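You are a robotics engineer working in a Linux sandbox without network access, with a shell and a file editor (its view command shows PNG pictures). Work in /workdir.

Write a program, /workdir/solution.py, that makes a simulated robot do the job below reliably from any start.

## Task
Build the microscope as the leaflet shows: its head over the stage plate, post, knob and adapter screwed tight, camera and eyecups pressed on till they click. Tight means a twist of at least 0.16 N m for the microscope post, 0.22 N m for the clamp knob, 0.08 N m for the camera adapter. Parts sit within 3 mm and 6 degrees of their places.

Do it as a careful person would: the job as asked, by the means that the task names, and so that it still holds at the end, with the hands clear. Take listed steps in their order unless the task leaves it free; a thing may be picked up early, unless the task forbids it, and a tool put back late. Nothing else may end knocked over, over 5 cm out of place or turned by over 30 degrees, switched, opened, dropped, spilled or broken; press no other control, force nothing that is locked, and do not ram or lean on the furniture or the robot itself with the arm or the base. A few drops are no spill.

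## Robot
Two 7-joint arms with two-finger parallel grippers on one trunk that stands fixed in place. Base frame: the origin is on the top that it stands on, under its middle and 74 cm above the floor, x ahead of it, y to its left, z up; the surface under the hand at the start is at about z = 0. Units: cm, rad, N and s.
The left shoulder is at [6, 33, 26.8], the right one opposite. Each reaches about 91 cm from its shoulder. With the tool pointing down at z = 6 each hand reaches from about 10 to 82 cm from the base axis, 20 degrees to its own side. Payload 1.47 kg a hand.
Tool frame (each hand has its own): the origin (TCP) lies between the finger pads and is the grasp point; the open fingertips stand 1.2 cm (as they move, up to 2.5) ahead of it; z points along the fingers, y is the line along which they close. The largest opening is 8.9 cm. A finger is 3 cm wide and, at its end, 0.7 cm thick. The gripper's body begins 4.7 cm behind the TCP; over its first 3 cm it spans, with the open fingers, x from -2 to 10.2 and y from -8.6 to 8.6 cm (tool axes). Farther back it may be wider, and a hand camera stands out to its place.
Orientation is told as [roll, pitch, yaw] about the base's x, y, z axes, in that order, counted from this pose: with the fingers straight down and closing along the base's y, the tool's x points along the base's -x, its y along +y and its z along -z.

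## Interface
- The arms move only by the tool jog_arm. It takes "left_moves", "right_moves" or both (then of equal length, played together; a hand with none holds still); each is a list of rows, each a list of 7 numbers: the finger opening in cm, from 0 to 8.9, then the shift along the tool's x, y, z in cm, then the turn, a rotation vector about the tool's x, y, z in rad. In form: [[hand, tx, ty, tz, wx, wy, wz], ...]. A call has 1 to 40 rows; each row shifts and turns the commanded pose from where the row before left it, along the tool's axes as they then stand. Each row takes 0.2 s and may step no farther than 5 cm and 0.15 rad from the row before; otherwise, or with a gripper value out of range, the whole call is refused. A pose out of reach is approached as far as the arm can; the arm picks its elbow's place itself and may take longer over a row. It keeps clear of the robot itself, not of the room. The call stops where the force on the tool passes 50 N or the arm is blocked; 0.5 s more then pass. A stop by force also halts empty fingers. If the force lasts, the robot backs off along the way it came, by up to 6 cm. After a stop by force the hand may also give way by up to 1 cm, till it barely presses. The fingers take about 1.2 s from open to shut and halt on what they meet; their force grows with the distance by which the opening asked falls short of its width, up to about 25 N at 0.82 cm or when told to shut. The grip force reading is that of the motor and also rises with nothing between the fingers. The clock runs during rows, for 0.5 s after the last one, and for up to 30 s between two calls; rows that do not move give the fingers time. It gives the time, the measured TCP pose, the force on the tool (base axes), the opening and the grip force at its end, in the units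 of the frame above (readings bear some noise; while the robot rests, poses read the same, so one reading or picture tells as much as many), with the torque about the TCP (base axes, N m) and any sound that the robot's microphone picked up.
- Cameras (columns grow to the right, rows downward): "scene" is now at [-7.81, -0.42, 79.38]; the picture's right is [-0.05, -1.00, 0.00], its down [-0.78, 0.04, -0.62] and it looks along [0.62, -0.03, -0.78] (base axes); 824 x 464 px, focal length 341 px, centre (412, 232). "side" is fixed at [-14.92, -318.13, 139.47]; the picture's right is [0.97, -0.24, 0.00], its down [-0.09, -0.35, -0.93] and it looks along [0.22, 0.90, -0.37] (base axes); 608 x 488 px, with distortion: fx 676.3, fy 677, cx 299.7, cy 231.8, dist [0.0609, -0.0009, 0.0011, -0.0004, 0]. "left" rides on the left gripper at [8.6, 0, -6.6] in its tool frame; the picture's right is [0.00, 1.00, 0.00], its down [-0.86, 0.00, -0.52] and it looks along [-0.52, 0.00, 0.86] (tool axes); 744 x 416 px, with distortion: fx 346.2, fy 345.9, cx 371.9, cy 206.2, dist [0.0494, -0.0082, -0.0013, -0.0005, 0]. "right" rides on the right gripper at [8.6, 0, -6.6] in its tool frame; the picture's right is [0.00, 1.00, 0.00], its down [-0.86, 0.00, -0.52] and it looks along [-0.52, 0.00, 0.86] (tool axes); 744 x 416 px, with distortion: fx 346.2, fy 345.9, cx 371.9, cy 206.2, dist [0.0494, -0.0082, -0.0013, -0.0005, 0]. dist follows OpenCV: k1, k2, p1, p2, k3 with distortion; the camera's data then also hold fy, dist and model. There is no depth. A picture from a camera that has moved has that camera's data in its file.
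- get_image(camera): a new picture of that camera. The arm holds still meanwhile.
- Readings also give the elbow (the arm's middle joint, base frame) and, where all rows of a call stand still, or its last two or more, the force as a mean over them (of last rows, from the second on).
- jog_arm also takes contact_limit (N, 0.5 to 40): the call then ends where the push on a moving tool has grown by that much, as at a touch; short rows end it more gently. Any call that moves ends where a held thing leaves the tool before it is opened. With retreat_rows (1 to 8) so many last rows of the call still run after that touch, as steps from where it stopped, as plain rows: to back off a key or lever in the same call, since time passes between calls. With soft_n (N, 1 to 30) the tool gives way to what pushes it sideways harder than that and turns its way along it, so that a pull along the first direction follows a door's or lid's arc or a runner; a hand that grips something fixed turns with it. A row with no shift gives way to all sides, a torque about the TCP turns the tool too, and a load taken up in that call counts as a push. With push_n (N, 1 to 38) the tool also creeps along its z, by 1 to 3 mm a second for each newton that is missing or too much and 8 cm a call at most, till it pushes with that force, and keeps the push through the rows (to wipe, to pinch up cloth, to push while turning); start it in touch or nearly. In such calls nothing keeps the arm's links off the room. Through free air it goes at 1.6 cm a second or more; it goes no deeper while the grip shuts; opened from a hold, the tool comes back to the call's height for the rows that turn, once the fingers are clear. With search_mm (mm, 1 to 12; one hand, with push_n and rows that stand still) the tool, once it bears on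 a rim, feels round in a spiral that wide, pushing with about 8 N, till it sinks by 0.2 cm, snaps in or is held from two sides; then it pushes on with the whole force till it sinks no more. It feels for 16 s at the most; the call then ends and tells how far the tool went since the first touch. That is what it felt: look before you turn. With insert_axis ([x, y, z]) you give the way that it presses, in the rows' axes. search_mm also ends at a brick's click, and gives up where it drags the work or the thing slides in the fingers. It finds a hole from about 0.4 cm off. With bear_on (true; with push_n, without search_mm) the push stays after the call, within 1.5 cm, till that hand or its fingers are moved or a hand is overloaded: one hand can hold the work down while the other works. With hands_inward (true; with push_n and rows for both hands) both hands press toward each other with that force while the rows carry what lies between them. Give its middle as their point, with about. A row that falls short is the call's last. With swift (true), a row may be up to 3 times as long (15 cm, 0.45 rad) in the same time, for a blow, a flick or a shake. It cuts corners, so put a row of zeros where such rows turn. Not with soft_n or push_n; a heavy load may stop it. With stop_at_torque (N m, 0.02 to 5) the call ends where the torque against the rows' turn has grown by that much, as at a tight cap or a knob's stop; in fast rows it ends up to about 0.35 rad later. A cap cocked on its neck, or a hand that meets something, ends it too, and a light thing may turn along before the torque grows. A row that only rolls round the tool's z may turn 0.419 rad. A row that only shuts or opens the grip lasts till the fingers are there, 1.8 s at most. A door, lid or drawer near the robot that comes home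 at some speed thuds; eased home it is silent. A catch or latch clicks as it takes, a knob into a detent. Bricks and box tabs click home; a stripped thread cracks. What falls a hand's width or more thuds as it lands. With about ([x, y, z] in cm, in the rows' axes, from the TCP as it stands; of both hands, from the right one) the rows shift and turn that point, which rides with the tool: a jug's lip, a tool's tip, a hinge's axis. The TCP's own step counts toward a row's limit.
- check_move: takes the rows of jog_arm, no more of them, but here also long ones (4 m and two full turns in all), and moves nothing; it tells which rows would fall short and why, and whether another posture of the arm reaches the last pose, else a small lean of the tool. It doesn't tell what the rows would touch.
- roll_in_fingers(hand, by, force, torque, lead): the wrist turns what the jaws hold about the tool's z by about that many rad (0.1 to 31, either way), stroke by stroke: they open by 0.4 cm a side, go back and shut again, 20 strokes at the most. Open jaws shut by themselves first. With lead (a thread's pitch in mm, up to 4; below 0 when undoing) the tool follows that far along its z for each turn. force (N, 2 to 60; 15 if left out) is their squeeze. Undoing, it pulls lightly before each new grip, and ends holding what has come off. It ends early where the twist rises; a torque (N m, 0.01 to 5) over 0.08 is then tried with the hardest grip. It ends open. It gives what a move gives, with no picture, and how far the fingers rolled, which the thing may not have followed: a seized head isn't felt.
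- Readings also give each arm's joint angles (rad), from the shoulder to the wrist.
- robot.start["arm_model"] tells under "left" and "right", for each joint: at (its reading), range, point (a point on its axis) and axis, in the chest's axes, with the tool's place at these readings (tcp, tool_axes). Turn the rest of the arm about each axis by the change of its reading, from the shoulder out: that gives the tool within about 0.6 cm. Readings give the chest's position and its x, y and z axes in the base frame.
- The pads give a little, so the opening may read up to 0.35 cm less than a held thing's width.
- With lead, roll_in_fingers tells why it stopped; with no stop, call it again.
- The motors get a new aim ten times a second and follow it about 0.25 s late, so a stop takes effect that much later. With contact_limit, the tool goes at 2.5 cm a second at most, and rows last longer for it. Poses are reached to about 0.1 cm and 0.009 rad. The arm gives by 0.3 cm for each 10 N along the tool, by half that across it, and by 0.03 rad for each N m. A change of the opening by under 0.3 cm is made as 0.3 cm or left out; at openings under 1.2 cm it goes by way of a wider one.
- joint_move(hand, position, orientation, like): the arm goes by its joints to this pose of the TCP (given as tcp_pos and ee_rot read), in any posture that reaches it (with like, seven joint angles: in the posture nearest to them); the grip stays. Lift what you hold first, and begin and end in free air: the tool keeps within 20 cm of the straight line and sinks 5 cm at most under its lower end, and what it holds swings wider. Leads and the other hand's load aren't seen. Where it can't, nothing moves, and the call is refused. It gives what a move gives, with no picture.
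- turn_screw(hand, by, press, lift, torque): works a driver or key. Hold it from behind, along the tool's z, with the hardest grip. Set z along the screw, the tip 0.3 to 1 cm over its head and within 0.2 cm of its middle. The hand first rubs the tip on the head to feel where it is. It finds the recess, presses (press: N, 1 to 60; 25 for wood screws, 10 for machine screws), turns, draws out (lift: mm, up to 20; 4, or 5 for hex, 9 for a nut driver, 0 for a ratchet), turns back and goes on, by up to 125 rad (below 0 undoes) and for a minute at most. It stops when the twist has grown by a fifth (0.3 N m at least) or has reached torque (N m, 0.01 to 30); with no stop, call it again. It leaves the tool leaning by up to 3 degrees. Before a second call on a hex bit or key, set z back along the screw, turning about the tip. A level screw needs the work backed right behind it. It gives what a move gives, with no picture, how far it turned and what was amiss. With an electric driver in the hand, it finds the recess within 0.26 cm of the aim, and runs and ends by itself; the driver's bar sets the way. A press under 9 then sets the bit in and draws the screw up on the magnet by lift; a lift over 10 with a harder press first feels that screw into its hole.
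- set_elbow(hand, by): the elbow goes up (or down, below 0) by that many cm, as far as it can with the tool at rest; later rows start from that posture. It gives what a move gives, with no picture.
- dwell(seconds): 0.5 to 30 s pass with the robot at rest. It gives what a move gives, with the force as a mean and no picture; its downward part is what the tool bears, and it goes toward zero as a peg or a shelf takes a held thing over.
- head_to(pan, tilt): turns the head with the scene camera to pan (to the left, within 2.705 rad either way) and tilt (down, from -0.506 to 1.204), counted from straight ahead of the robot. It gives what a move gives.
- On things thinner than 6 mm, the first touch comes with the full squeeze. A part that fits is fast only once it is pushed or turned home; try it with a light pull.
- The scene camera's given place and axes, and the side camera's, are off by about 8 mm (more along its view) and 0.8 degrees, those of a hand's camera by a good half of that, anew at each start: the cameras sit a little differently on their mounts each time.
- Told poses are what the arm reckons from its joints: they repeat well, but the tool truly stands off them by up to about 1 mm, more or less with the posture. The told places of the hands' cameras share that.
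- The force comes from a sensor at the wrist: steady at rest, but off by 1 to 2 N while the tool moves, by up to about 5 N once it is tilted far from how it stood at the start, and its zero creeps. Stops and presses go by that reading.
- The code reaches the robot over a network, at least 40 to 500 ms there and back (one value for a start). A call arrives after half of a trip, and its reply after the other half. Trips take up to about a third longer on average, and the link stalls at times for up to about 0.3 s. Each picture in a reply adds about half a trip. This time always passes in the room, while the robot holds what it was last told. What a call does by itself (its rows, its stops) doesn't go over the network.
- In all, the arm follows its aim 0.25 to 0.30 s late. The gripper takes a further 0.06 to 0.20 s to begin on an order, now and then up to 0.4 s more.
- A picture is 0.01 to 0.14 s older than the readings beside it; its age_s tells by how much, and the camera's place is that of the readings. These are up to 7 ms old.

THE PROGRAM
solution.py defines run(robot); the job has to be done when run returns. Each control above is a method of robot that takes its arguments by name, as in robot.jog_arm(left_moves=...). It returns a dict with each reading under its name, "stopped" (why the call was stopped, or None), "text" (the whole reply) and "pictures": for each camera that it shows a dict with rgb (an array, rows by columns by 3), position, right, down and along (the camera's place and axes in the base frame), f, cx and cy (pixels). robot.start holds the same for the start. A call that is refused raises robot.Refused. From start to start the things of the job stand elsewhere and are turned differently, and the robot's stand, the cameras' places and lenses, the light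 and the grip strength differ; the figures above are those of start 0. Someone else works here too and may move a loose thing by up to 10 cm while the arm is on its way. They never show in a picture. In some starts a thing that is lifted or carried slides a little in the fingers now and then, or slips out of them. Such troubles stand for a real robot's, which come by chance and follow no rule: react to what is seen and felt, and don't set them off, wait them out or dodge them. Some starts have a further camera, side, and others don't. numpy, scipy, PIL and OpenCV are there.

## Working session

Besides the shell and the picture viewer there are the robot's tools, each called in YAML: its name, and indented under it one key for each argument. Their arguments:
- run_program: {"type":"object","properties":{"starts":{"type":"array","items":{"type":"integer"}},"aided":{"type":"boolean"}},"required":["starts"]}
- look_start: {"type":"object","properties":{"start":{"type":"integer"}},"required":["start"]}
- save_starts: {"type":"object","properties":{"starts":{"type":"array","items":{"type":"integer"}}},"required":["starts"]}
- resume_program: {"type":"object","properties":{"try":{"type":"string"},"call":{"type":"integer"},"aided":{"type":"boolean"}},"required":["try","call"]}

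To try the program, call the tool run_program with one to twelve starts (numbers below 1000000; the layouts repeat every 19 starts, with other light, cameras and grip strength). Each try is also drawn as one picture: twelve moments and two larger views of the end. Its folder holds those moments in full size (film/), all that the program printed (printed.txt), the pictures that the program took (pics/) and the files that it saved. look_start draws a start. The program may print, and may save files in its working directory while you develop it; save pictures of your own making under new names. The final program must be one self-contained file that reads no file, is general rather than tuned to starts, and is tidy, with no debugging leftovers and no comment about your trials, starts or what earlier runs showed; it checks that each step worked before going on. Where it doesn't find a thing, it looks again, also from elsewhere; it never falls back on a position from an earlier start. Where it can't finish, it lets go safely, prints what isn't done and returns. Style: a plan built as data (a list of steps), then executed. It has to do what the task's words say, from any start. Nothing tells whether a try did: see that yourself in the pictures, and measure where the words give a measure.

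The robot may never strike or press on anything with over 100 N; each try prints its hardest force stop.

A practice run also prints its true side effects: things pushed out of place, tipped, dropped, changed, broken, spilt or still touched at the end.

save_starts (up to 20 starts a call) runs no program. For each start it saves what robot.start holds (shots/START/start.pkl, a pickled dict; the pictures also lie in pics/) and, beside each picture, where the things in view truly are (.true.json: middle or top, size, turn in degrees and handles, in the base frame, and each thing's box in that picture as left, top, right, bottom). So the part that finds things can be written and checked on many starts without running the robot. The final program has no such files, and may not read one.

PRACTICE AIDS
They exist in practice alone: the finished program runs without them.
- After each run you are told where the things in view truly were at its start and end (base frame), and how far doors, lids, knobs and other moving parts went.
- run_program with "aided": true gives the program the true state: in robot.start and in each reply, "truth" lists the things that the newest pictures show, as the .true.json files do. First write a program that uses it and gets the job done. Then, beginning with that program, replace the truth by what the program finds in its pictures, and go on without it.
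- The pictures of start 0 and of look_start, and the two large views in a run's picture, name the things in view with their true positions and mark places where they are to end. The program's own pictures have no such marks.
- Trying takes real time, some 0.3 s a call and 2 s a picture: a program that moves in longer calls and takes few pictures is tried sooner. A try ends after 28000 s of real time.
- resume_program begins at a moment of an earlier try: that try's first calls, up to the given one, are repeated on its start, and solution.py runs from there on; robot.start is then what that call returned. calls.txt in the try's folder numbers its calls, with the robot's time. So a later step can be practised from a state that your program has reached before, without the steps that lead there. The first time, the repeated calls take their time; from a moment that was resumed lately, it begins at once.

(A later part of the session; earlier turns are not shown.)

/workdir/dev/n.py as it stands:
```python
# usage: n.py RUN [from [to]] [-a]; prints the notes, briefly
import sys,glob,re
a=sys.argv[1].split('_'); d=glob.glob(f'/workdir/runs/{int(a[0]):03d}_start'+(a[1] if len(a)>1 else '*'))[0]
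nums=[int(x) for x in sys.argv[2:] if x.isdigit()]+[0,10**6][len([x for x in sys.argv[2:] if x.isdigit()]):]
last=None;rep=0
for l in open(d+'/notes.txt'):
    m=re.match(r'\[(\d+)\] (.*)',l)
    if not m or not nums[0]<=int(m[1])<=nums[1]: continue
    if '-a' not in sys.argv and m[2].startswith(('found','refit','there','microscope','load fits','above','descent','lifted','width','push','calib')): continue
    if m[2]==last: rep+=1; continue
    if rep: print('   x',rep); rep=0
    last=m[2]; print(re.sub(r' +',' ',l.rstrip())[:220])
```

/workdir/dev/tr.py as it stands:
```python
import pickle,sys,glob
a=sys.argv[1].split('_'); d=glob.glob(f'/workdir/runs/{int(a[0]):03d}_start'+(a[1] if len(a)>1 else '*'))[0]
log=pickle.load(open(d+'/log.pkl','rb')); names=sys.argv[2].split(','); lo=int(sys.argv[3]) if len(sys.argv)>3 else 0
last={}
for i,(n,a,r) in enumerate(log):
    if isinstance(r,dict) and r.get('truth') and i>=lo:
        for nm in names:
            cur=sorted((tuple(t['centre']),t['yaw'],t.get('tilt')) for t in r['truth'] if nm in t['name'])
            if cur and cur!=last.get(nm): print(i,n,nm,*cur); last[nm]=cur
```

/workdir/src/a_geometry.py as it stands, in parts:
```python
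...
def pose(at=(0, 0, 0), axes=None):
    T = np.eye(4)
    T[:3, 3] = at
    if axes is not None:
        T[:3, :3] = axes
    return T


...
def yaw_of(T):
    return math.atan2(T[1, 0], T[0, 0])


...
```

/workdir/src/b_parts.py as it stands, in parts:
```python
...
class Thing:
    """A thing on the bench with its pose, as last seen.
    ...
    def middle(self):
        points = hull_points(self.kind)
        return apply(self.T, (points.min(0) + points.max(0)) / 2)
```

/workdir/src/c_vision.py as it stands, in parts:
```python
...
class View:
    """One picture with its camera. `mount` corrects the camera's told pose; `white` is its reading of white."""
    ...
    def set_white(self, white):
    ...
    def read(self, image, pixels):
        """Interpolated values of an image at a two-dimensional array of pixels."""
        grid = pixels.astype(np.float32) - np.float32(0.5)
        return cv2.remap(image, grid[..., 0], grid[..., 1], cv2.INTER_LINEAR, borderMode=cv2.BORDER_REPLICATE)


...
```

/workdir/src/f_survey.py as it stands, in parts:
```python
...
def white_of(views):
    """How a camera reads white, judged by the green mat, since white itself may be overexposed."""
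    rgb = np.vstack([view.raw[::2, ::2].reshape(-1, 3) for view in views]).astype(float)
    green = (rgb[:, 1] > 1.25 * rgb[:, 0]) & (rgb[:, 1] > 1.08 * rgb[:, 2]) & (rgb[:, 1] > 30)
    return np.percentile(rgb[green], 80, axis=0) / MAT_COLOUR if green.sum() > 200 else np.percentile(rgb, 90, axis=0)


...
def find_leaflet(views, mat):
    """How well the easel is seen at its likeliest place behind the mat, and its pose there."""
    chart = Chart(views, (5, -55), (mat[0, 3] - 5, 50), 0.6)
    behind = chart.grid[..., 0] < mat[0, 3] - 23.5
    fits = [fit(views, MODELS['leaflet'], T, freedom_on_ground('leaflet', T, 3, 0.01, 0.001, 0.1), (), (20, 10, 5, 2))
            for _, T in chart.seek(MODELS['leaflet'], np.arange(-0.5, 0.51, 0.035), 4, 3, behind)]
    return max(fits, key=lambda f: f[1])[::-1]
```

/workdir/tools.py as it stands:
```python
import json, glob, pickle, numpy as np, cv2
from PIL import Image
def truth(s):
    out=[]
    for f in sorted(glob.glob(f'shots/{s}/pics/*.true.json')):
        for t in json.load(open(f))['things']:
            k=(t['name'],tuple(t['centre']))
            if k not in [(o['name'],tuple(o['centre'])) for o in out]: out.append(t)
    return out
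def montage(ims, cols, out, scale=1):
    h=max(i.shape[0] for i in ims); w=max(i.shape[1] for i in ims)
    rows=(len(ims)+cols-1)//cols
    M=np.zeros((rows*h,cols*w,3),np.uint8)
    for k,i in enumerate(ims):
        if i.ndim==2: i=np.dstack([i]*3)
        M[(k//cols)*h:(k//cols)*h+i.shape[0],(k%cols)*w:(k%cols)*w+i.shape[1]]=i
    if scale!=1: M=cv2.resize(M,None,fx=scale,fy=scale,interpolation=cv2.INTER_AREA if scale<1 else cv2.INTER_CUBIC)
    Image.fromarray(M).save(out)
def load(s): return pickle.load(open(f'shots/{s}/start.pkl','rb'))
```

View /workdir/runs/026_start47/pics/000_scene.png

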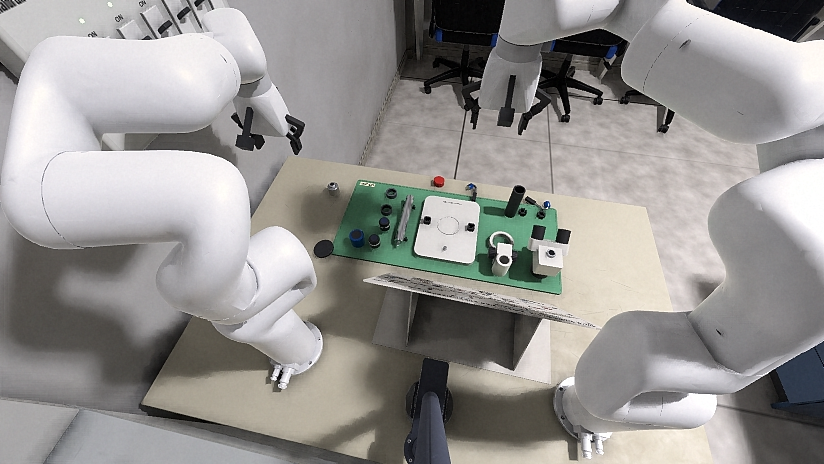

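```bash
cd /workdir && cat src/f_survey.py src/c_vision.py
```

```text
# ---------------------------------------------------------------- finding things

MAT_COLOUR = np.array([0.425, 0.68, 0.535])


def white_of(views):
    """How a camera reads white, judged by the green mat, since white itself may be overexposed."""
    rgb = np.vstack([view.raw[::2, ::2].reshape(-1, 3) for view in views]).astype(float)
    green = (rgb[:, 1] > 1.25 * rgb[:, 0]) & (rgb[:, 1] > 1.08 * rgb[:, 2]) & (rgb[:, 1] > 30)
    return np.percentile(rgb[green], 80, axis=0) / MAT_COLOUR if green.sum() > 200 else np.percentile(rgb, 90, axis=0)


def seek_base(views, low, high, cell):
    """The rough pose of the white base on its green mat, with a score."""
    pattern = [block('green', (-14, 14), (-16, 16), (0, MAT_TOP)), *(s.moved(pose(Z * MAT_TOP)) for s in MODELS['base'])]
    score, T = Chart(views, low, high, cell).seek(pattern, np.arange(-0.3, 0.31, 0.05), 1)[0]
    return score, shifted(T, Z * MAT_TOP)


def calibrate(hand, views, base):
    """Finds how the hand's camera really sits, and the base's pose, from views of the base."""
    hand.white = white_of(views)
    for view in views:
        view.set_white(hand.white)
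    base = seek_base(views, base[:2, 3] - 20, base[:2, 3] + 20, 0.3)[1]
    prior = np.array([0.4, 0.4, 0.4, 0.01, 0.01, 0.01, 1, 1, 0.05, 1e-3, 1e-3, 0.03])
    values, strength = np.zeros(12), 0.0
    for reach in (14, 9, 5, 3, 2):
        outlines = outlines_of(views, MODELS['base'], nudged(base, values[6:]))
        for outline in outlines:
            outline.search(nudged(base, values[6:]), reach)

        def slips(trial):
            return [o.slip(nudged(base, trial[6:]), nudged(o.view.told, trial[:6])) for o in outlines]

        values = settle(outlines, slips, max(0.7, reach / 2), prior / 2, values)
        strength = support(outlines, slips(values))
        hand.mount = nudged(np.eye(4), values[:6])
        for view in views:
            view.set_mount(hand.mount)
    return nudged(base, values[6:]), strength


def resting(kind, axes):
    """The pose at the origin in which a model that is turned by `axes` stands on z = 0."""
    points = hull_points(kind) @ np.transpose(axes)
    return pose(-np.r_[(points.min(0) + points.max(0))[:2] / 2, points[:, 2].min()], axes)


def usual_rests(kind):
    """How a part lies when it is laid out."""
    if kind == 'lamp':
        return [resting(kind, spin(X * s * PI / 2 - s * X * 0.04)) for s in (-1, 1)]
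    if kind == 'post':
        return [shifted(resting(kind, spin(Y * PI / 2)), Z * 0.45)]
    return [resting(kind, np.eye(3))]


def staging_rests(kind):
    """How a part may be put down for a new grip."""
    return usual_rests(kind) if kind == 'lamp' else [resting(kind, np.eye(3))]


def all_rests(kind):
    """How a part may lie, also after a fall."""
    if kind == 'lamp':
        return usual_rests(kind)
    turns = [0 * X, Y * PI / 2] + ([] if kind in ('sleeve', 'stage plate', 'post', 'eyecup') else [Y * PI])
    turns += [] if kind in ROUND else [-Y * PI / 2, X * PI / 2, -X * PI / 2]
    return [resting(kind, spin(turn)) for turn in turns] + usual_rests(kind) * (kind == 'post')


def freedom_on_ground(kind, T, shift, lift, tilt, turn):
    """The motions of a part at rest that a fit may use, as columns in the part's own axes."""
    back, middle = T[:3, :3].T, Thing(kind, np.eye(4)).middle()
    columns = [np.r_[back @ v, 0, 0, 0] for v in (X * shift, Y * shift, Z * lift)]
    for v in (X * tilt, Y * tilt, Z * turn):
        about = back @ v * ((1, 1, 0) if kind in ROUND else 1)
        columns.append(np.r_[np.cross(middle, about), about])
    return np.transpose(columns)


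def fit_on_ground(bench, views, kind, T, others, reaches=(6, 3, 2), shift=0.6):
    """Fits a part that rests near pose T; it may lean where the ground under it isn't level."""
    points = apply(T, hull_points(kind))
    heights = bench.ground(points[:, :2] + np.array([(0.6, 0.6), (-0.6, -0.6)])[:, None]).mean(0)
    starts, lift, tilt = [T], 0.15, 0.04
    if np.ptp(heights):
        lift, tilt, middle = 0.5, 0.3, pose(points.mean(0))
        uphill = unit(np.r_[(heights - heights.mean()) @ points[:, :2], 0])
        for lean in (0.15, 0.3) if np.ptp(points[:, :2], axis=0).max() < 7 else ():
            leaning = middle @ turned(np.cross(uphill, Z) * lean) @ inverse(middle) @ T
            corners = apply(leaning, hull_points(kind))
            starts.append(shifted(leaning, Z * (bench.ground(corners[:, :2]) - corners[:, 2]).max()))
    return max((fit(views, MODELS[kind], start, freedom_on_ground(kind, start, shift, lift, tilt, 0.2), others, reaches)
                for start in starts), key=lambda f: f[1])


def overlap(a, b):
    """How deep two things reach into each other, their hollows counted as filled."""
    return max(-clearance([s.filled() for s in two.solids()], carried(model_balls(one.kind), one.T[None]),
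                          model_balls(one.kind)[:, 3])[0] for one, two in ((a, b), (b, a)))


def hidden_share(view, thing, others=()):
    """How much of a thing lies outside a view or behind the fingers or other solids."""
    points = apply(thing.T, hull_points(thing.kind)[::5])
    depth = first_hit([*view.screens, *others], view.eye, unit(points - view.eye))[0]
    return np.mean(~view.inside(view.project(points), 10) | (depth < np.linalg.norm(points - view.eye, axis=1) - 0.5))


def best_views(views, thing, others, count=3):
    """The views that show a thing nearest and most fully."""
    return sorted(views, key=lambda view: np.linalg.norm(thing.middle() - view.eye)
                  * (1 + 4 * hidden_share(view, thing, others)))[:count]


def seek_part(bench, chart, kind, rests, known, count=4):
    """How well a part is seen at its likeliest place that no known thing takes up, and its fitted pose there."""
    found = []
    for rest in rests:
        solids = [s.moved(rest) for s in MODELS[kind]]
        upright = kind in ROUND and abs(rest[2, 2]) > 0.9
        for score, T in chart.seek(solids, [0.0] if upright else np.arange(36) * PI / 18, 3 * count):
            if all(overlap(Thing(kind, T @ rest), other) < 0.8 for other in known):
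                found.append((score, T @ rest))
    others, fitted = [s for thing in known for s in thing.solids()], []
    for score, T in sorted(found, key=lambda f: -f[0])[:count]:
        views = best_views(chart.views, Thing(kind, T), others)
        T, strength = fit_on_ground(bench, views, kind, T, others)
        fitted.append((strength * max(score, 0) ** 0.5 * (1.15 if T[2, 2] > 0.8 else 1), strength, T))
    return max(fitted, key=lambda f: f[0], default=(0, 0.0, bench.one('mat').T @ pose((0, -40, 0))))[1:]


def find_leaflet(views, mat):
    """How well the easel is seen at its likeliest place behind the mat, and its pose there."""
    chart = Chart(views, (5, -55), (mat[0, 3] - 5, 50), 0.6)
    behind = chart.grid[..., 0] < mat[0, 3] - 23.5
    fits = [fit(views, MODELS['leaflet'], T, freedom_on_ground('leaflet', T, 3, 0.01, 0.001, 0.1), (), (20, 10, 5, 2))
            for _, T in chart.seek(MODELS['leaflet'], np.arange(-0.5, 0.51, 0.035), 4, 3, behind)]
    return max(fits, key=lambda f: f[1])[::-1]

# ---------------------------------------------------------------- vision

COLOURS = ('black', 'white', 'blue', 'red', 'metal', 'green')
BLACK, WHITE, BLUE, RED, METAL, GREEN = range(len(COLOURS))


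def ramp(value, low, high):
    return np.clip((value - low) / (high - low), 0, 1)


class View:
    """One picture with its camera. `mount` corrects the camera's told pose; `white` is its reading of white."""

    def __init__(self, picture, mount=np.eye(4), white=(180.0, 180.0, 180.0)):
        u, _, v = np.linalg.svd(np.array([picture['right'], picture['down'], picture['along']], float).T)
        self.told = pose(picture['position'], u @ v)
        self.focal = np.array([picture['f'], picture.get('fy', picture['f'])], float)
        self.centre = np.array([picture['cx'], picture['cy']], float)
        self.distortion = np.array(picture.get('dist', [0.0] * 5), float)
        self.raw = np.asarray(picture['rgb'])[..., :3]
        self.size = np.array(self.raw.shape[1::-1])
        self.tool, self.screens = None, []
        self.set_mount(mount)
        self.set_white(white)

    def set_mount(self, mount):
        self.T = self.told @ mount
        self.eye = self.T[:3, 3]

    def set_white(self, white):
        self.rgb = cv2.GaussianBlur(self.raw.astype(np.float32), (0, 0), 0.6) / np.float32(white)
        r, g, b = cv2.split(cv2.GaussianBlur(self.rgb, (0, 0), 0.7))
        light = (r + g + b) / 3
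        green = ramp((g - np.maximum(r, b)) / (g + 0.1), 0.07, 0.17)
        blue = ramp((b - np.maximum(r, g)) / (b + 0.1), 0.10, 0.22)
        red = ramp((r - np.maximum(g, b)) / (r + 0.1), 0.2, 0.35)
        grey = (1 - green) * (1 - blue) * (1 - red)
        sand = ramp((r + g - 2 * b) / (r + g + 0.2), 0.035, 0.07)
        black = grey * (1 - ramp(light, 0.33, 0.48)) * (1 - sand * ramp(light, 0.15, 0.3))
        white = grey * ramp(light, 0.25, 0.45) * (1 - sand)
        metal = ramp(light, 0.1, 0.25) * (1 - blue) * (1 - red) * (1 - 0.7 * green) * (1 - 0.7 * sand)
        self.colour = np.stack([black, white, blue, red, metal, green])

    def project(self, points, T=None):
        p = apply(inverse(self.T if T is None else T), points)
        depth = np.maximum(p[..., 2], 1e-3)
        x, y = np.clip(p[..., 0] / depth, -1.6, 1.6), np.clip(p[..., 1] / depth, -1.6, 1.6)
        k1, k2, p1, p2, k3 = self.distortion
        rr = x * x + y * y
        gain = 1 + rr * (k1 + rr * (k2 + rr * k3))
        bent = [x * gain + 2 * p1 * x * y + p2 * (rr + 2 * x * x), y * gain + p1 * (rr + 2 * y * y) + 2 * p2 * x * y]
        return np.stack(bent, -1) * self.focal + self.centre

    def rays(self, pixels):
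        K = np.array([[self.focal[0], 0, self.centre[0]], [0, self.focal[1], self.centre[1]], [0, 0, 1]])
        flat = cv2.undistortPoints(np.asarray(pixels, float).reshape(-1, 1, 2), K, self.distortion).reshape(-1, 2)
        return unit(np.c_[flat, np.ones(len(flat))]) @ self.T[:3, :3].T

    def on_level(self, pixels, z):
        rays = self.rays(pixels)
        return self.eye + rays * ((z - self.eye[2]) / rays[:, 2])[:, None]

    def inside(self, pixels, margin=3):
        return ((pixels > margin) & (pixels < self.size - 1 - margin)).all(-1)

    def read(self, image, pixels):
        """Interpolated values of an image at a two-dimensional array of pixels."""
        grid = pixels.astype(np.float32) - np.float32(0.5)
        return cv2.remap(image, grid[..., 0], grid[..., 1], cv2.INTER_LINEAR, borderMode=cv2.BORDER_REPLICATE)


class Outline:
    """The edges of a model at pose T that one view can see, with the colour due on each side (-1: background)."""

    def __init__(self, view, solids, T, others=(), pitch=3.0):
        self.view = view
        eye = apply(inverse(T), view.eye)
        pixel = np.linalg.norm(eye) / view.focal[0]
        found = [s.edges(eye, pitch * pixel) for s in solids]
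        points, along = (np.vstack([f[k] for f in found]) for k in (0, 1))
        owner = np.concatenate([np.full(len(f[0]), i) for i, f in enumerate(found)])
        depth, rays = np.linalg.norm(points - eye, axis=1), unit(points - eye)
        across = unit(np.cross(rays, along))
        keep = view.inside(view.project(apply(T, points))) & (np.abs((rays * along).sum(1)) < 0.97)
        colours = np.array([COLOURS.index(s.colour) for s in solids] + [-1])
        screens = [s.moved(inverse(T)) for s in [*view.screens, *others]]
        sides = []
        for sign in (-1, 1):
            sides.append(first_hit(solids, eye, unit(rays + sign * across * 0.7 / view.focal[0])))
            keep &= first_hit(screens, eye, unit(rays + sign * across * 3.0 / view.focal[0]))[0] > depth - 0.3
        (t0, n0, i0), (t1, n1, i1) = sides
        keep &= np.maximum(t0, t1) > depth - 0.1
        keep &= (i0 == owner) | (i1 == owner)
        same = colours[i0] == colours[i1]
        keep &= ~same | ((n0 * n1).sum(1) < 0.8) & ~np.array([s.smooth for s in solids])[owner]
        self.points, self.across, self.owner = points[keep], across[keep], owner[keep]
        self.sides = np.c_[colours[i0], colours[i1]][keep]
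        self.trust = np.where(same, 0.4, 1.0)[keep]

    def locate(self, T, camera=None):
        """The edge points' pixels and the unit normals there."""
        at = self.view.project(apply(T, self.points), camera)
        return at, unit(self.view.project(apply(T, self.points + 0.01 * self.across), camera) - at)

    def profile(self, T, reach):
        """Steps along each normal, the contrast there, and how well an edge there suits the model (0 to 1)."""
        view = self.view
        self.at, self.normal = self.locate(T)
        steps = np.arange(-reach - 2, reach + 2.1, 0.5)
        line = self.at[:, None] + steps[:, None] * self.normal[:, None]
        sideways = (self.normal[:, ::-1] * [1, -1])[:, None]
        rgb = sum(view.read(view.rgb, line + k * sideways) for k in (-1, 0, 1)) / 3
        rise = rgb[:, 6:-2] - rgb[:, 2:-6]
        contrast = np.sqrt((rise ** 2).mean(-1))
        light = np.minimum(rgb[:, 8:].mean(-1), rgb[:, :-8].mean(-1))
        suits = 1 - np.exp(-np.maximum(contrast - 0.008, 0) / (0.025 + 0.07 * light))
        shares = {c: view.read(view.colour[c], line) for c in np.unique(self.sides) if c >= 0}
        for side, (own, other) in enumerate(((slice(None, -8), slice(8, None)), (slice(8, None), slice(None, -8)))):
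            for c, share in shares.items():
                rows = self.sides[:, side] == c
                suits[rows] *= 0.2 + 0.8 * share[rows, own]
                rows &= self.sides[:, 1 - side] != c
                if c == BLACK:
                    suits[rows] *= np.where(rise[rows].mean(-1) * (1 - 2 * side) > 0, 1.0, 0.2)
                if c != METAL:
                    suits[rows] *= 1 - 0.6 * share[rows, other]
        return steps[4:-4], contrast, suits

    def search(self, T, reach):
        """Finds up to three likely edges within `reach` pixels of each point."""
        steps, contrast, suits = self.profile(T, reach + 0.5)
        before, middle, after = contrast[:, :-2], contrast[:, 1:-1], contrast[:, 2:]
        worth = np.where((middle >= before) & (middle > after), suits[:, 1:-1], 0)
        offset = steps[1:-1] + 0.25 * (before - after) / np.minimum(before - 2 * middle + after, -1e-6)
        best = np.argsort(-worth, 1)[:, :3]
        self.offsets, self.worth = np.take_along_axis(offset, best, 1), np.take_along_axis(worth, best, 1)

    def slip(self, T, camera=None):
        """How far each point has moved along its normal since the search."""
        return ((self.view.project(apply(T, self.points), camera) - self.at) * self.normal).sum(1)

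    def match(self, slip, spread):
        """Each point's miss from its likeliest edge, and the weight that it deserves."""
        miss = self.offsets - slip[:, None]
        weight = self.worth * np.exp(-0.5 * (miss / spread) ** 2)
        best = weight.argmax(1)[:, None]
        return np.take_along_axis(miss, best, 1)[:, 0], np.take_along_axis(weight, best, 1)[:, 0] * self.trust


def nudged(T, by):
    """T shifted by by[:3] and turned by by[3:], in its own axes."""
    return T @ pose(by[:3], spin(by[3:]))


def settle(outlines, slips, spread, prior, values):
    """Improves parameters so that slips(parameters), a list with one array an outline, meets the found edges.

    `prior` holds the parameters' likely sizes.
    """
    base = np.concatenate(slips(values))
    jacobian = np.stack([np.concatenate(slips(values + 1e-4 * e)) - base for e in np.eye(len(values))], 1) / 1e-4
    for _ in range(5):
        miss, weight = map(np.concatenate, zip(*(o.match(s, spread) for o, s in zip(outlines, slips(values)))))
        weighted = jacobian.T * weight
        information = weighted @ jacobian + np.diag(1 / prior ** 2)
        values = values + np.linalg.solve(information, weighted @ miss - values / prior ** 2)
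    return values


def outlines_of(views, solids, T, others=()):
    return [o for o in (Outline(view, solids, T, others) for view in views) if len(o.points) >= 12]


def support(outlines, slips):
    """The share of the model's visible edges that lie on edges in the pictures; small solids count for more."""
    owner = np.concatenate([o.owner for o in outlines])
    matched = np.bincount(owner, np.concatenate([o.match(slip, 1.0)[1] for o, slip in zip(outlines, slips)]))
    due = np.bincount(owner, np.concatenate([o.trust for o in outlines]))
    return (matched / np.sqrt(due + 3)).sum() / (1 + (due / np.sqrt(due + 3)).sum())


def fit_linked(views, bodies, poses, count, reaches):
    """The `count` parameters for which bodies at poses(parameters) meet the edges in the views, and their support.

    A body is a list of solids with a list of the solids that may hide it. A parameter is likely to lie within 1.
    """
    values, strength = np.zeros(count), 0.0
    for reach in reaches:
        now = poses(values)
        found = {o: k for k, (solids, others) in enumerate(bodies) for o in outlines_of(views, solids, now[k], others)}
        if not found:
            return values, 0.0
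        for outline, k in found.items():
            outline.search(now[k], reach)

        def slips(trial):
            moved = poses(trial)
            return [outline.slip(moved[k]) for outline, k in found.items()]

        values = settle(found, slips, max(0.7, reach / 2.5), np.full(count, 0.5), values)
        strength = support(found, slips(values))
    return values, strength


def fit(views, solids, T, prior, others=(), reaches=(6, 3, 2)):
    """Moves a model from pose T until its edges meet those in the views.

    `prior` tells how far T may be off: along and about the axes of T, or as a 6 x n matrix whose columns are
    the motions that are free. Returns the pose and its support.
    """
    freedom = np.diag(prior) if np.ndim(prior) == 1 else np.asarray(prior)
    values, strength = fit_linked(views, [(solids, others)], lambda v: [nudged(T, freedom @ v)], freedom.shape[1], reaches)
    return nudged(T, freedom @ values), strength


class Chart:
    """The colours of several views laid onto level planes over a piece of the bench, to seek models in."""

    def __init__(self, views, low, high, cell=0.25, ground=lambda xy: 0.0):
        self.views, self.low, self.cell = views, np.array(low, float), cell
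        self.grid = np.stack(np.meshgrid(*(np.arange(a, b, cell) for a, b in zip(low, high)), indexing='ij'), -1)
        self.ground = np.broadcast_to(ground(self.grid), self.grid.shape[:2])
        self.masks, self.levels = [self.unscreened(view) for view in views], {}

    @staticmethod
    def unscreened(view):
        u, v = np.meshgrid(np.arange(2, view.size[0], 4), np.arange(2, view.size[1], 4))
        free = first_hit(view.screens, view.eye, view.rays(np.stack([u, v], -1)))[2].reshape(u.shape) < 0
        return cv2.resize(cv2.erode(free.astype(np.float32), np.ones((3, 3))), tuple(view.size))

    def level(self, z):
        """Each colour's share at height z over the ground; where no view sees, all are zero."""
        if z not in self.levels:
            points = np.dstack([self.grid, self.ground + z])
            total, count = np.zeros((len(COLOURS), *self.ground.shape), np.float32), 0.05
            for view, mask in zip(self.views, self.masks):
                pixels = view.project(points)
                sharpness = (25 / np.linalg.norm(points - view.eye, axis=-1)) ** 3
                weight = (view.inside(pixels) * view.read(mask, pixels) * sharpness).astype(np.float32)
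                total += np.stack([view.read(share, pixels) for share in view.colour]) * weight
                count = count + weight
            self.levels[z] = total / count
        return self.levels[z]

    def probes(self, solids):
        """Points on a model's top with their colours, and points around it that should lack them."""
        corners = np.vstack([s.T[:3, 3] + sign * np.abs(s.T[:3, :3]) @ s.half for s in solids for sign in (-1, 1)])
        low, high = corners.min(0)[:2], corners.max(0)[:2]
        pitch = max(0.22, math.sqrt(np.prod(high - low)) / 16)
        flat = np.stack(np.meshgrid(*(np.arange(a - 3 * pitch, b + 3 * pitch, pitch) for a, b in zip(low, high))), -1)
        flat = flat.reshape(-1, 2)
        depth, _, index = first_hit(solids, 1e4 * Z, unit(np.c_[flat, np.full(len(flat), -1e4)]))
        on = index >= 0
        apart = np.linalg.norm(flat[:, None] - flat[on], axis=-1)
        nearest = np.flatnonzero(on)[apart.argmin(1)]
        around = (apart.min(1) > 1.3 * pitch) & (apart.min(1) < 3.1 * pitch)
        colours = np.array([COLOURS.index(s.colour) for s in solids])[index[nearest]]
        weights = np.where(on, 1 / np.sqrt(np.bincount(index[on]) + 1)[index[nearest]], 0)
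        weights = weights / weights.sum() - 0.6 * around / around.sum()
        used = weights != 0
        return flat[used], np.round(2 * (1e4 - depth[nearest]))[used] / 2, colours[used], weights[used]

    def seek(self, solids, yaws=(0.0,), count=4, apart=2.0, allowed=True):
        """The likeliest places of a model that rests on the ground, as (score, pose)."""
        flat, heights, colours, weights = self.probes(solids)
        pad = int(np.linalg.norm(flat, axis=1).max() / self.cell) + 2
        rows, columns = self.ground.shape
        padded = {key: np.pad(self.level(key[0])[key[1]], pad) for key in set(zip(heights, colours))}
        best, best_yaw = np.full((rows, columns), -1.0), np.zeros((rows, columns))
        for yaw in yaws:
            score = np.zeros((rows, columns), np.float32)
            cells = np.round(flat @ spin(Z * yaw)[:2, :2].T / self.cell).astype(int) + pad
            for (i, j), z, colour, weight in zip(cells, heights, colours, weights):
                score += np.float32(weight) * padded[z, colour][i:i + rows, j:j + columns]
            best_yaw[score > best] = yaw
            best = np.maximum(best, score)
        best, found = np.where(allowed, best, -1), []
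        for _ in range(count):
            cell = np.unravel_index(best.argmax(), best.shape)
            found.append((best[cell], pose((*self.grid[cell], self.ground[cell]), spin(Z * best_yaw[cell]))))
            best[np.linalg.norm(self.grid - self.grid[cell], axis=-1) < apart] = -1
        return found
```

```bash
cd /workdir && python3 - <<'E'
from tools import *
import os
print(sorted(os.listdir('shots'),key=int))
for s in range(19):
    tr=truth(s); b=[t for t in tr if 'base' in t['name']][0]; l=[t for t in tr if 'leaflet' in t['name']]
    print(s,b['centre'],[(x['centre'],x['yaw']) for x in l])
E
```

```text
['0', '1', '2', '3', '4', '5', '6', '7', '8', '9', '10', '11', '12', '13', '14', '15', '16', '17', '18']
0 [51.5, -8.0, 2.2] [([25.8, -18.7, 13.3], 90.0)]
1 [51.5, 12.0, 2.2] []
2 [51.5, 2.0, 2.2] []
3 [51.5, 2.0, 2.2] [([21.1, -6.8, 13.3], 88.0)]
4 [51.5, 2.0, 2.2] [([20.7, 3.4, 13.3], 82.0)]
5 [51.5, -8.0, 2.2] [([23.2, 0.3, 13.3], 89.0)]
6 [51.5, 2.0, 2.2] []
7 [51.5, 2.0, 2.2] [([21.0, -2.6, 13.3], 93.0)]
8 [51.5, -8.0, 2.2] [([21.3, -6.0, 13.3], 93.0)]
9 [46.5, 2.0, 2.2] [([19.6, -5.6, 13.3], 89.0)]
10 [51.5, 2.0, 2.2] []
11 [51.5, 2.0, 2.2] [([19.9, -3.5, 13.3], 79.0)]
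12 [51.5, -3.0, 2.2] [([20.1, -0.4, 13.3], 80.0)]
13 [51.5, -8.0, 2.2] [([22.0, -1.2, 13.3], 92.0)]
14 [51.5, 2.0, 2.2] [([20.3, 2.7, 13.3], 79.0)]
15 [46.5, 2.0, 2.2] []
16 [51.5, 2.0, 2.2] []
17 [51.5, -8.0, 2.2] []
18 [51.5, -8.0, 2.2] [([22.7, -13.1, 13.3], 91.0)]
```

```bash
cd /workdir && cat > dev/t23.py <<'E'
exec(open('/workdir/dev/env.py').read())
import time
dirs=sorted(glob.glob('runs/00[678]_*')+glob.glob('runs/02[156]_*'))
for d in dirs:
    s=int(d.split('start')[1]); log=pickle.load(open(d+'/log.pkl','rb')); p=dict(log[0][2]['pictures']['scene'],rgb=np.array(Image.open(d+'/pics/000_scene.png').convert('RGB')))
    v=View(p); v.set_white(white_of([v])); tr=truth(s%19); b=[t for t in tr if 'base' in t['name']][0]['centre']; l=[t for t in tr if 'leaflet' in t['name']]
    t=time.time(); st,T=find_leaflet([v],pose((b[0],b[1],0)))
    mid=Thing('leaflet',T).middle()
    print(s,s%19,'%.2f'%st,mid,'%.0f'%(np.degrees(yaw_of(T))+90),[(x['centre'],x['yaw']) for x in l],'%.1f'%(time.time()-t))
E
python3 dev/t23.py
```

```text
0 0 0.53 [ 27.52 -15.73  13.19] 89 [([25.8, -18.7, 13.3], 90.0)] 0.2
20 1 0.31 [23.62 -0.14 13.19] 96 [] 0.2
21 2 0.33 [23.62  3.65 13.19] 87 [] 0.2
22 3 0.29 [22.35 -5.24 13.19] 89 [([21.1, -6.8, 13.3], 88.0)] 0.2
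23 4 0.41 [22.75  5.11 13.19] 82 [([20.7, 3.4, 13.3], 82.0)] 0.2
24 5 0.31 [24.5  -4.78 13.19] 90 [([23.2, 0.3, 13.3], 89.0)] 0.2
25 6 0.40 [21.46 -3.91 13.19] 88 [] 0.2
26 7 0.35 [23.01 -1.98 13.19] 92 [([21.0, -2.6, 13.3], 93.0)] 0.2
27 8 0.30 [23.73 -7.57 13.19] 93 [([21.3, -6.0, 13.3], 93.0)] 0.2
28 9 0.40 [21.08 -4.36 13.19] 88 [([19.6, -5.6, 13.3], 89.0)] 0.2
29 10 0.42 [21.09 -1.07 13.19] 80 [] 0.2
30 11 0.38 [22.16  0.1  13.19] 78 [([19.9, -3.5, 13.3], 79.0)] 0.2
31 12 0.29 [20.93  1.02 13.19] 80 [([20.1, -0.4, 13.3], 80.0)] 0.2
32 13 0.35 [23.11 -4.45 13.19] 91 [([22.0, -1.2, 13.3], 92.0)] 0.2
33 14 0.37 [21.91  5.31 13.19] 79 [([20.3, 2.7, 13.3], 79.0)] 0.2
34 15 0.38 [21.98  4.1  13.19] 90 [] 0.2
35 16 0.28 [22.16 -8.2  13.19] 94 [] 0.2
36 17 0.38 [23.72  0.18 13.19] 99 [] 0.2
37 18 0.37 [ 24.01 -11.64  13.19] 90 [([22.7, -13.1, 13.3], 91.0)] 0.2
38 0 0.61 [ 26.98 -14.79  13.19] 89 [([25.8, -18.7, 13.3], 90.0)] 0.2
39 1 0.40 [22.63  6.38 13.19] 97 [] 0.2
40 2 0.39 [22.42 -2.01 13.19] 86 [] 0.2
41 3 0.36 [22.16 -7.05 13.19] 88 [([21.1, -6.8, 13.3], 88.0)] 0.2
38 0 0.61 [ 26.98 -14.79  13.19] 89 [([25.8, -18.7, 13.3], 90.0)] 0.2
39 1 0.40 [22.63  6.38 13.19] 97 [] 0.2
42 4 0.39 [23.41 10.02 13.19] 82 [([20.7, 3.4, 13.3], 82.0)] 0.2
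43 5 0.40 [23.84  4.95 13.19] 90 [([23.2, 0.3, 13.3], 89.0)] 0.2
44 6 0.40 [21.   -3.08 13.19] 88 [] 0.2
45 7 0.37 [23.65 -0.9  13.19] 93 [([21.0, -2.6, 13.3], 93.0)] 0.2
46 8 0.36 [23.42 -5.76 13.19] 92 [([21.3, -6.0, 13.3], 93.0)] 0.2
47 9 0.30 [20.9  -3.62 13.19] 89 [([19.6, -5.6, 13.3], 89.0)] 0.2
```

```bash
cd /workdir && python3 dev/n.py 26_44 500 556 | cut -c1-200; echo; python3 dev/n.py 26_45 505 528| cut -c1-200; echo; python3 dev/n.py 26_46 575 613 | cut -c1-200
```

```text
[500] HEARD snap
[506] seated right eyecup [ 0.01 0.04 -0.02] [ 0.32 -0.8 0. ] 0.48
[506] == head straight at the end t 1219.00
[506] offset head straight at the end 0.34
[506] hold eyecup 0.69 left 5
[512] TROUBLE the fingers missed the eyecup
[512] hold eyecup 0.76 right 7
[522] TROUBLE the fingers missed the eyecup
[522] hold eyecup 0.76 left 7
[532] swung None [0.4 0.8 1.4]
[539] offset head straight at the end 0.25
[539] hold eyecup 0.76 right 5
[548] swung None [ 0.8 -0.2 1.8]
[554] offset head straight at the end 0.03

[508] seated right eyecup [-0.01 0. 0.02] [ 0.73 -1.43 -0. ] 0.45
[508] == head straight at the end t 1340.20
[508] offset head straight at the end 0.21
[508] hold eyecup 0.69 left 5
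[514] TROUBLE the fingers missed the eyecup
[514] hold eyecup 0.76 left 7
[521] swung None [0.4 1.7 0.2]
[527] offset head straight at the end 0.03

[575] HEARD snap
[583] seated right eyecup [-0.03 0. 0.01] [ 0.73 -0.29 0. ] 0.42
[583] == head straight at the end t 1448.20
[583] offset head straight at the end 0.56
[583] hold eyecup 0.68 right 5
[588] TROUBLE the eyecup is not where it was
[588] hold eyecup 0.75 right 7
[595] TROUBLE the fingers missed the eyecup
[595] hold eyecup 0.76 right 7
[603] swung None [-0.3 1.5 -0.2]
[610] offset head straight at the end 0.03
```

```bash
cd /workdir && python3 dev/n.py 26_44 506 540 -a | cut -c1-200; echo; python3 dev/n.py 26_45 508 522 -a| cut -c1-200; echo; python3 dev/n.py 26_46 583 604 -a | cut -c1-200; python3 dev/tr.py 26_44 'eyecup,head' 500 | cut -c1-150
```

```text
[506] microscope [[ 0.24 0.07 -0.02 -0.13 0.04 0.2 ] / [-0.03 -0.02 -0.02 0.09 0.12 -0.83] / [-0.06 0.06 -0.02 -0.09 -0.69 0.4 ]] 0.52
[506] seated right eyecup [ 0.01 0.04 -0.02] [ 0.32 -0.8 0. ] 0.48
[506] == head straight at the end t 1219.00
[506] offset head straight at the end 0.34
[506] hold eyecup 0.69 left 5
[508] there eyecup [-0.03 -0.01 0.03] 0.49
[508] refit eyecup [-0.01 -0.01 0.06] up [0.69 0.19 0.7 ] 0.50
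[510] descent [-0.01 -0. 0.05] [ 0.2 -1.1 0. ]
[511] there eyecup [ 0.03 0.02 -0.04] 0.15
[512] TROUBLE the fingers missed the eyecup
[512] hold eyecup 0.76 right 7
[518] there eyecup [ 0.13 -0.1 -0.06] 0.38
[518] refit eyecup [ 0.15 -0.11 -0. ] up [ 0.68 -0.19 0.71] 0.39
[520] descent [-0.09 -0.01 -0.01] [ 0.2 -0.8 -0.4]
[521] there eyecup [-0. -0.02 -0.01] 0.14
[522] TROUBLE the fingers missed the eyecup
[522] hold eyecup 0.76 left 7
[527] there eyecup [-0.04 -0.01 0.02] 0.44
[527] refit eyecup [-0.02 -0.01 0.06] up [0.71 0. 0.7 ] 0.45
[529] descent [ 0.01 -0.09 -0.01] [ 0.1 -0.8 -0.2]
[530] there eyecup [ 0.04 0.03 -0.05] 0.20
[531] width 3.35 3.44 [ 0.1 -0.8 0.3] 27.8
[532] swung None [0.4 0.8 1.4]
[539] microscope [[-0.07 -0.06 0.02 -0.08 0.05 -0.2 ] / [ 0. -0.02 0.01 0.05 -0.16 0.36] / [-0.01 0.03 0.01 -0.13 0.56 0.6 ]] 0.49
[539] offset head straight at the end 0.25
[539] hold eyecup 0.76 right 5

[508] microscope [[ 0.1 0.12 0.02 -0.08 -0. 0.22] / [-0.01 -0. -0. 0.24 0.05 -0.27] / [-0.02 -0.03 0. 0.04 -0.3 -0.47]] 0.55
[508] seated right eyecup [-0.01 0. 0.02] [ 0.73 -1.43 -0. ] 0.45
[508] == head straight at the end t 1340.20
[508] offset head straight at the end 0.21
[508] hold eyecup 0.69 left 5
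[510] there eyecup [-0.05 -0.04 0.04] 0.40
[510] refit eyecup [-0.02 -0.03 0.09] up [0.69 0.18 0.7 ] 0.41
[512] descent [ 0.03 -0.07 -0.01] [-0.2 0.4 -0.2]
[513] there eyecup [ 0.04 -0.01 -0.04] 0.12
[514] TROUBLE the fingers missed the eyecup
[514] hold eyecup 0.76 left 7
[516] there eyecup [-0.05 -0.04 0.03] 0.45
[516] refit eyecup [-0.02 -0.04 0.08] up [0.69 0.18 0.7 ] 0.46
[518] descent [-0.07 0.02 0.01] [-0.1 0.2 -0.2]
[519] there eyecup [ 0.05 -0. -0.04] 0.16
[520] width 3.49 3.44 [0.6 0.4 0.3] 25.1
[521] swung None [0.4 1.7 0.2]

[583] microscope [[-0.01 0.03 0.03 0.11 0.12 0.11] / [ 0.02 0.01 -0. 0.18 0.1 -0.2 ] / [ 0.05 0.03 -0.01 -0.21 -0.02 2.03]] 0.54
[583] seated right eyecup [-0.03 0. 0.01] [ 0.73 -0.29 0. ] 0.42
[583] == head straight at the end t 1448.20
[583] offset head straight at the end 0.56
[583] hold eyecup 0.68 right 5
[588] there eyecup [-0.11 0.05 0.07] 0.14
[588] TROUBLE the eyecup is not where it was
[588] hold eyecup 0.75 right 7
[591] there eyecup [-0.07 0.08 0.04] 0.17
[591] refit eyecup [-0.05 0.1 0.02] up [ 0.69 -0.18 0.7 ] 0.17
[593] descent [-0. -0.02 -0.01] [-0.6 0.5 0.1]
[594] there eyecup [-0.06 0.07 0.05] 0.14
[595] TROUBLE the fingers missed the eyecup
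[595] hold eyecup 0.76 right 7
[598] there eyecup [ 0.26 -0.22 -0.09] 0.39
[598] refit eyecup [ 0.32 -0.21 0.08] up [0.71 0. 0.7 ] 0.42
[600] descent [0.01 0.01 0.04] [-0.3 0.4 0. ]
[601] there eyecup [ 0.04 0.02 -0.03] 0.19
[602] width 3.47 3.44 [-0.3 0.4 0.3] 28.1
[603] swung None [-0.3 1.5 -0.2]
500 jog_arm eyecup ((61.0, 5.4, 24.2), -127.0, 45) ((61.1, -0.6, 24.3), 104.0, 45)
500 jog_arm head ((54.1, 2.2, 17.0), 92.0, 0)
501 jog_arm eyecup ((61.0, 5.4, 24.2), -127.0, 45) ((61.2, -0.7, 24.2), 104.0, 45)
531 jog_arm eyecup ((61.0, 5.4, 24.2), -128.0, 45) ((61.2, -0.7, 24.2), 104.0, 45)
532 jog_arm eyecup ((61.1, 5.2, 24.2), -130.0, 46) ((61.2, -0.8, 24.2), 103.0, 45)
532 jog_arm head ((54.1, 2.1, 17.0), 91.0, 0)
533 jog_arm eyecup ((61.2, -0.8, 24.2), 103.0, 45) ((61.2, 5.3, 24.2), -129.0, 47)
548 jog_arm eyecup ((61.1, -1.1, 24.2), 102.0, 45) ((61.2, 5.1, 24.2), -131.0, 45)
548 jog_arm head ((54.1, 2.1, 17.0), 90.0, 0)
```

```bash
cd /workdir && python3 dev/n.py 26_46 240 410 -a | cut -c1-190
```

```text
[240] there focus arm [-0.01 -0.01 -0.01] 0.50
[240] refit focus arm [-0.02 0.01 -0.02] up [-0.01 -0. 1. ] 0.51
[242] descent [-0.03 0.02 0.06] [ 0.3 -0.8 -0.1]
[243] there focus arm [-0.01 -0.02 -0.02] 0.34
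[244] width 7.39 7.26 [-0.8 1.3 2.6] 26.9
[245] lifted None 7.39 [ 0.6 -0.6 -4.5]
[247] == focus arm hover t 579.60
[248] load fits 0.13 [0.13 0.08 0.1 0.11 0.12 0.14 0.11]
[248] load focus arm [0.02 0.02 0.16] [ 0. 0.03 -0. ] sight 0.28 0.13
[248] sight [-0.27 0.18 0.01] 0.39
[248] sight [-0.27 0.18 0.01] 0.00
[249] above [0.06 0.06 7.46] [ 0.5 -0.9 -4.4] 7.39
[251] press [0.05 0.02 2.35] [ 0.7 -0.5 0.6] 7.39
[252] search it sank and bears again, or is held from two sides; the commanded pose is now the measured one [ 0.08 -0.04 2.38] [ 0.5 -0.6 -0.8] 7.39
[254] press [ 0.08 -0.04 2.37] [ 0.1 -0.4 0.2] 7.39
[255] search [-0.08 0.04 2.32] [ 3.6 -5.6 -0.9] 7.39
[257] load fits 0.13 [0.14 0.08 0.12 0.09 0.13 0.14 0.08]
[257] load focus arm [0.04 0.02 0.06] [ 0. 0.03 -0. ] sight 0.24 0.13
[257] sight [-0.42 0.22 0.01] 0.42
[257] sight [-0.42 0.22 0.01] 0.00
[258] above [0.06 0.05 7.36] [ 0.8 -2.7 -3.7] 7.39
[260] press [0.1 0.06 2.33] [ 0.9 -1.2 -0.4] 7.39
[261] search it sank and bears again, or is held from two sides; the commanded pose is now the measured one [0.13 0.01 2.33] [ 0.5 -1.1 0. ] 7.39
[263] press [0.13 0.01 2.33] [ 0.7 -0.8 -0.5] 7.39
[264] search it sank and bears again, or is held from two sides; the commanded pose is now the measured one [0.09 0.04 2.31] [ 2. -2.1 -1.2] 7.39
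[265] TROUBLE the focus arm does not go in None ['', '']
[269] load fits 0.11 [0.11 0.02 0.08 0.09 0.05 0.12 0.07]
[269] load focus arm [0.03 0.02 0.1 ] [ 0. 0.02 -0. ] sight 0.26 0.11
[271] put down [0.07 0.04 2.26] [ 0.8 -0.7 -1. ]
[273] leg focus arm 1.24 left 3 [43.85 -8.21 13.27] True
[278] refit focus arm [-0.04 -0.11 0.1 ] up [ 0. -0. 1.] 0.45
[278] seek focus arm [[-0. 0. 1. ] / [55.98 29.95 0.1 ]] 0.45
[278] leg focus arm 1.24 left 3 [43.85 -8.21 13.27] True
[281] there focus arm [-0.04 0.01 -0.03] 0.46
[281] refit focus arm [-0.04 -0. -0.06] up [ 0. -0. 1.] 0.45
[283] descent [ 0.03 -0.07 -0.08] [ 0.4 -0.7 -0.2]
[284] there focus arm [ 0.01 -0.02 0.01] 0.27
[285] width 7.39 7.26 [ 0. -0.7 0.4] 26.9
[286] lifted None 7.39 [ 0.3 -1. -4.1]
[288] == focus arm hover t 681.90
[289] load fits 0.37 [0.36 0.07 0.33 0.35 0.29 0.36 0.37]
[289] load focus arm [0.03 0.01 0.04] [ 0. -0. 0.] sight -0.01 0.37
[289] sight [-0.42 0.23 0.01] 0.72
[289] sight [-0.42 0.23 0.01] 0.00
[290] above [-0.01 0.02 7.42] [ 0.6 -0.8 -4.1] 7.39
[292] press [-0.03 -0.06 -0. ] [-0.6 -0.5 1.5] 7.39
[298] microscope [[-0.39 0.1 0.11 0.16 0.14 -0.75]] 0.57
[298] seated focus arm [-0.04 -0. 0.04] [-0.38 0.54 0.95] 0.47
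[298] == clamp knob t 697.00
[298] leg knob 1.45 left 0 [43.45 -8.06 19.37] True
[303] refit knob [ 0.15 0.2 -0.02] up [-0.03 -0.2 0.98] 0.60
[303] leg knob 1.48 left 0 [43.45 -8.06 19.37] True
[307] there knob [-0.01 0.01 -0. ] 0.56
[307] refit knob [-0.01 -0.19 -0.02] up [0.33 0.06 0.94] 0.58
[309] descent [-0.06 0.07 0.02] [ 0.5 -0.9 -0.1]
[310] there knob [ 0.02 0.02 -0.05] 0.26
[311] width 3.53 3.56 [ 0.4 -0.9 0.3] 27.6
[312] lifted None 3.53 [ 0.2 -0.8 -0.5]
[314] == clamp knob hover t 722.00
[315] load fits 0.50 [0.43 0.11 0.2 0.36 0.24 0.41 0.5 ]
[315] load knob [-0.13 0.01 0.02] [ 0. 0.09 -0. ] sight 0.31 0.50
[315] TROUBLE the clamp knob is held askew None ['', '']
[319] load fits 0.55 [0.55 0.12 0.22 0.54 0.34 0.52 0.54]
[319] load knob [-0. 0.01 -0. ] [-0. 0. -0.] sight 0.24 0.55
[322] put down [-0.02 -0.02 0.05] [-0.3 -0.7 2.3]
[324] leg knob 1.40 right 0 [43.45 -8.06 19.37] True
[330] refit knob [ 0.3 -0.13 -0.06] up [ 0.01 -0. 1. ] 0.64
[330] leg knob 1.57 left 0 [43.45 -8.06 19.37] True
[336] refit knob [-0.28 0.11 0.04] up [ 0.01 -0.01 1. ] 0.65
[336] leg knob 1.47 right 0 [43.45 -8.06 19.37] True
[341] there knob [ 0.3 -0.13 -0.07] 0.60
[341] refit knob [ 0.3 -0.12 -0.03] up [ 0.01 -0.02 1. ] 0.62
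[343] descent [0.06 0.01 0.01] [ 0.3 1. -0.2]
[344] there knob [-0. 0. -0.] 0.47
[345] width 3.56 3.56 [0.2 1. 0.1] 27.6
[346] lifted None 3.56 [-0.1 1.2 -0.6]
[349] == clamp knob hover t 781.40
[350] load fits 0.50 [0.49 0.12 0.17 0.48 0.4 0.45 0.46]
[350] load knob [0.06 0.02 0.07] [-0. -0.01 -0. ] sight 0.14 0.50
[350] sight [ 0.22 -0.19 -0.03] 0.40
[350] sight [ 0.22 -0.19 -0.03] 0.00
[351] above [0.06 0.01 1.35] [ 0.1 1.1 -0.5] 3.56
[353] press [-0.05 -0.02 0.64] [-1.6 0.5 3.9] 3.56
[354] roll 31 17.80 None
[355] roll 31 33.51 None
[356] roll 31 38.87 the twist at the wrist rose to the torque asked for
[362] microscope [[ 0.25 -0.12 -0.06 0.07 -0.01 -0.4 ] / [-0.06 -0. -0.01 0.06 -0.5 -0.76]] 0.52
[362] seated clamp knob [-0.02 0. -0.08] [-0.36 0.51 0. ] 0.69
[362] == focus arm over the stage t 967.00
[362] offset focus arm over the stage 0.03
[362] == head t 967.00
[362] leg head 0.19 right 1 [52.01 -8.35 11.14] True
[366] refit head [-0.03 -0.03 -0.06] up [0. 0. 1.] 0.56
[366] leg head 0.19 right 1 [52.01 -8.35 11.14] True
[369] there head [0.02 0. 0.03] 0.66
[369] refit head [ 0.01 -0.04 0.05] up [0. 0. 1.] 0.65
[371] descent [0.02 0.05 0.03] [-0.1 1.3 -0.2]
[372] there head [-0.01 0. -0.03] 0.51
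[373] width 5.80 5.80 [0.4 0.6 0.2] 27.8
[374] lifted None 5.80 [ 0.2 0.9 -6.6]
[376] == head hover t 991.40
[377] load fits 0.40 [0.4 0.05 0.06 0.14 0.08 0.05 0.09]
[377] load head [0.01 0.03 0.02] [-0.01 -0. -0.01] sight 0.05 0.40
[377] sight [0. 0. 0.] 0.00
   x 1
[378] above [-0.07 0.1 4.38] [ 0.2 0.9 -6.6] 5.80
[380] press [-0.12 0.09 4.18] [0.6 0.4 1. ] 5.80
[381] search it sank and bears again, or is held from two sides; the commanded pose is now the measured one [ 0.37 -0.13 0.08] [ 0.4 1.5 -4.7] 5.80
[387] microscope [[ 0.01 0.05 -0.04 0.06 -0.04 0.16] / [-0.01 0.01 -0. 0.04 -0.08 -0.49]] 0.65
[387] seated head [ 0.06 0.03 -0.02] [ 0.39 -0.05 0.61] 0.56
[387] == camera adapter t 1013.30
[387] leg adapter 3.04 right 0 [52.07 -8.37 19.89] True
[391] refit adapter [ 0.26 -0.23 0.01] up [0. 0. 1.] 0.64
[391] leg adapter 2.52 right 0 [52.07 -8.37 19.89] True
[394] there adapter [ 0.06 -0.02 0. ] 0.31
[394] refit adapter [0.04 0.01 0.05] up [-0.01 -0. 1. ] 0.40
[396] descent [0. 0.01 0.01] [-0.2 1. -0.2]
[397] there adapter [-0.01 0. -0.02] 0.54
[398] width 3.39 3.40 [-0.3 1.1 0.1] 28.0
[399] lifted None 3.39 [-0.2 0.7 -1.2]
[399] TROUBLE the right hand finds no way with the adapter None ['', '']
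[403] load fits 0.65 [0.65 0.38 0.07 0.64 0.14 0.09 0.65]
[403] load adapter [0. 0.01 0. ] [-0. 0. -0.] sight 0.09 0.65
[406] put down [-0.05 0.02 0.12] [-0.3 0.2 1.7]
[408] leg adapter 1.37 right 0 [52.07 -8.37 19.89] True
```

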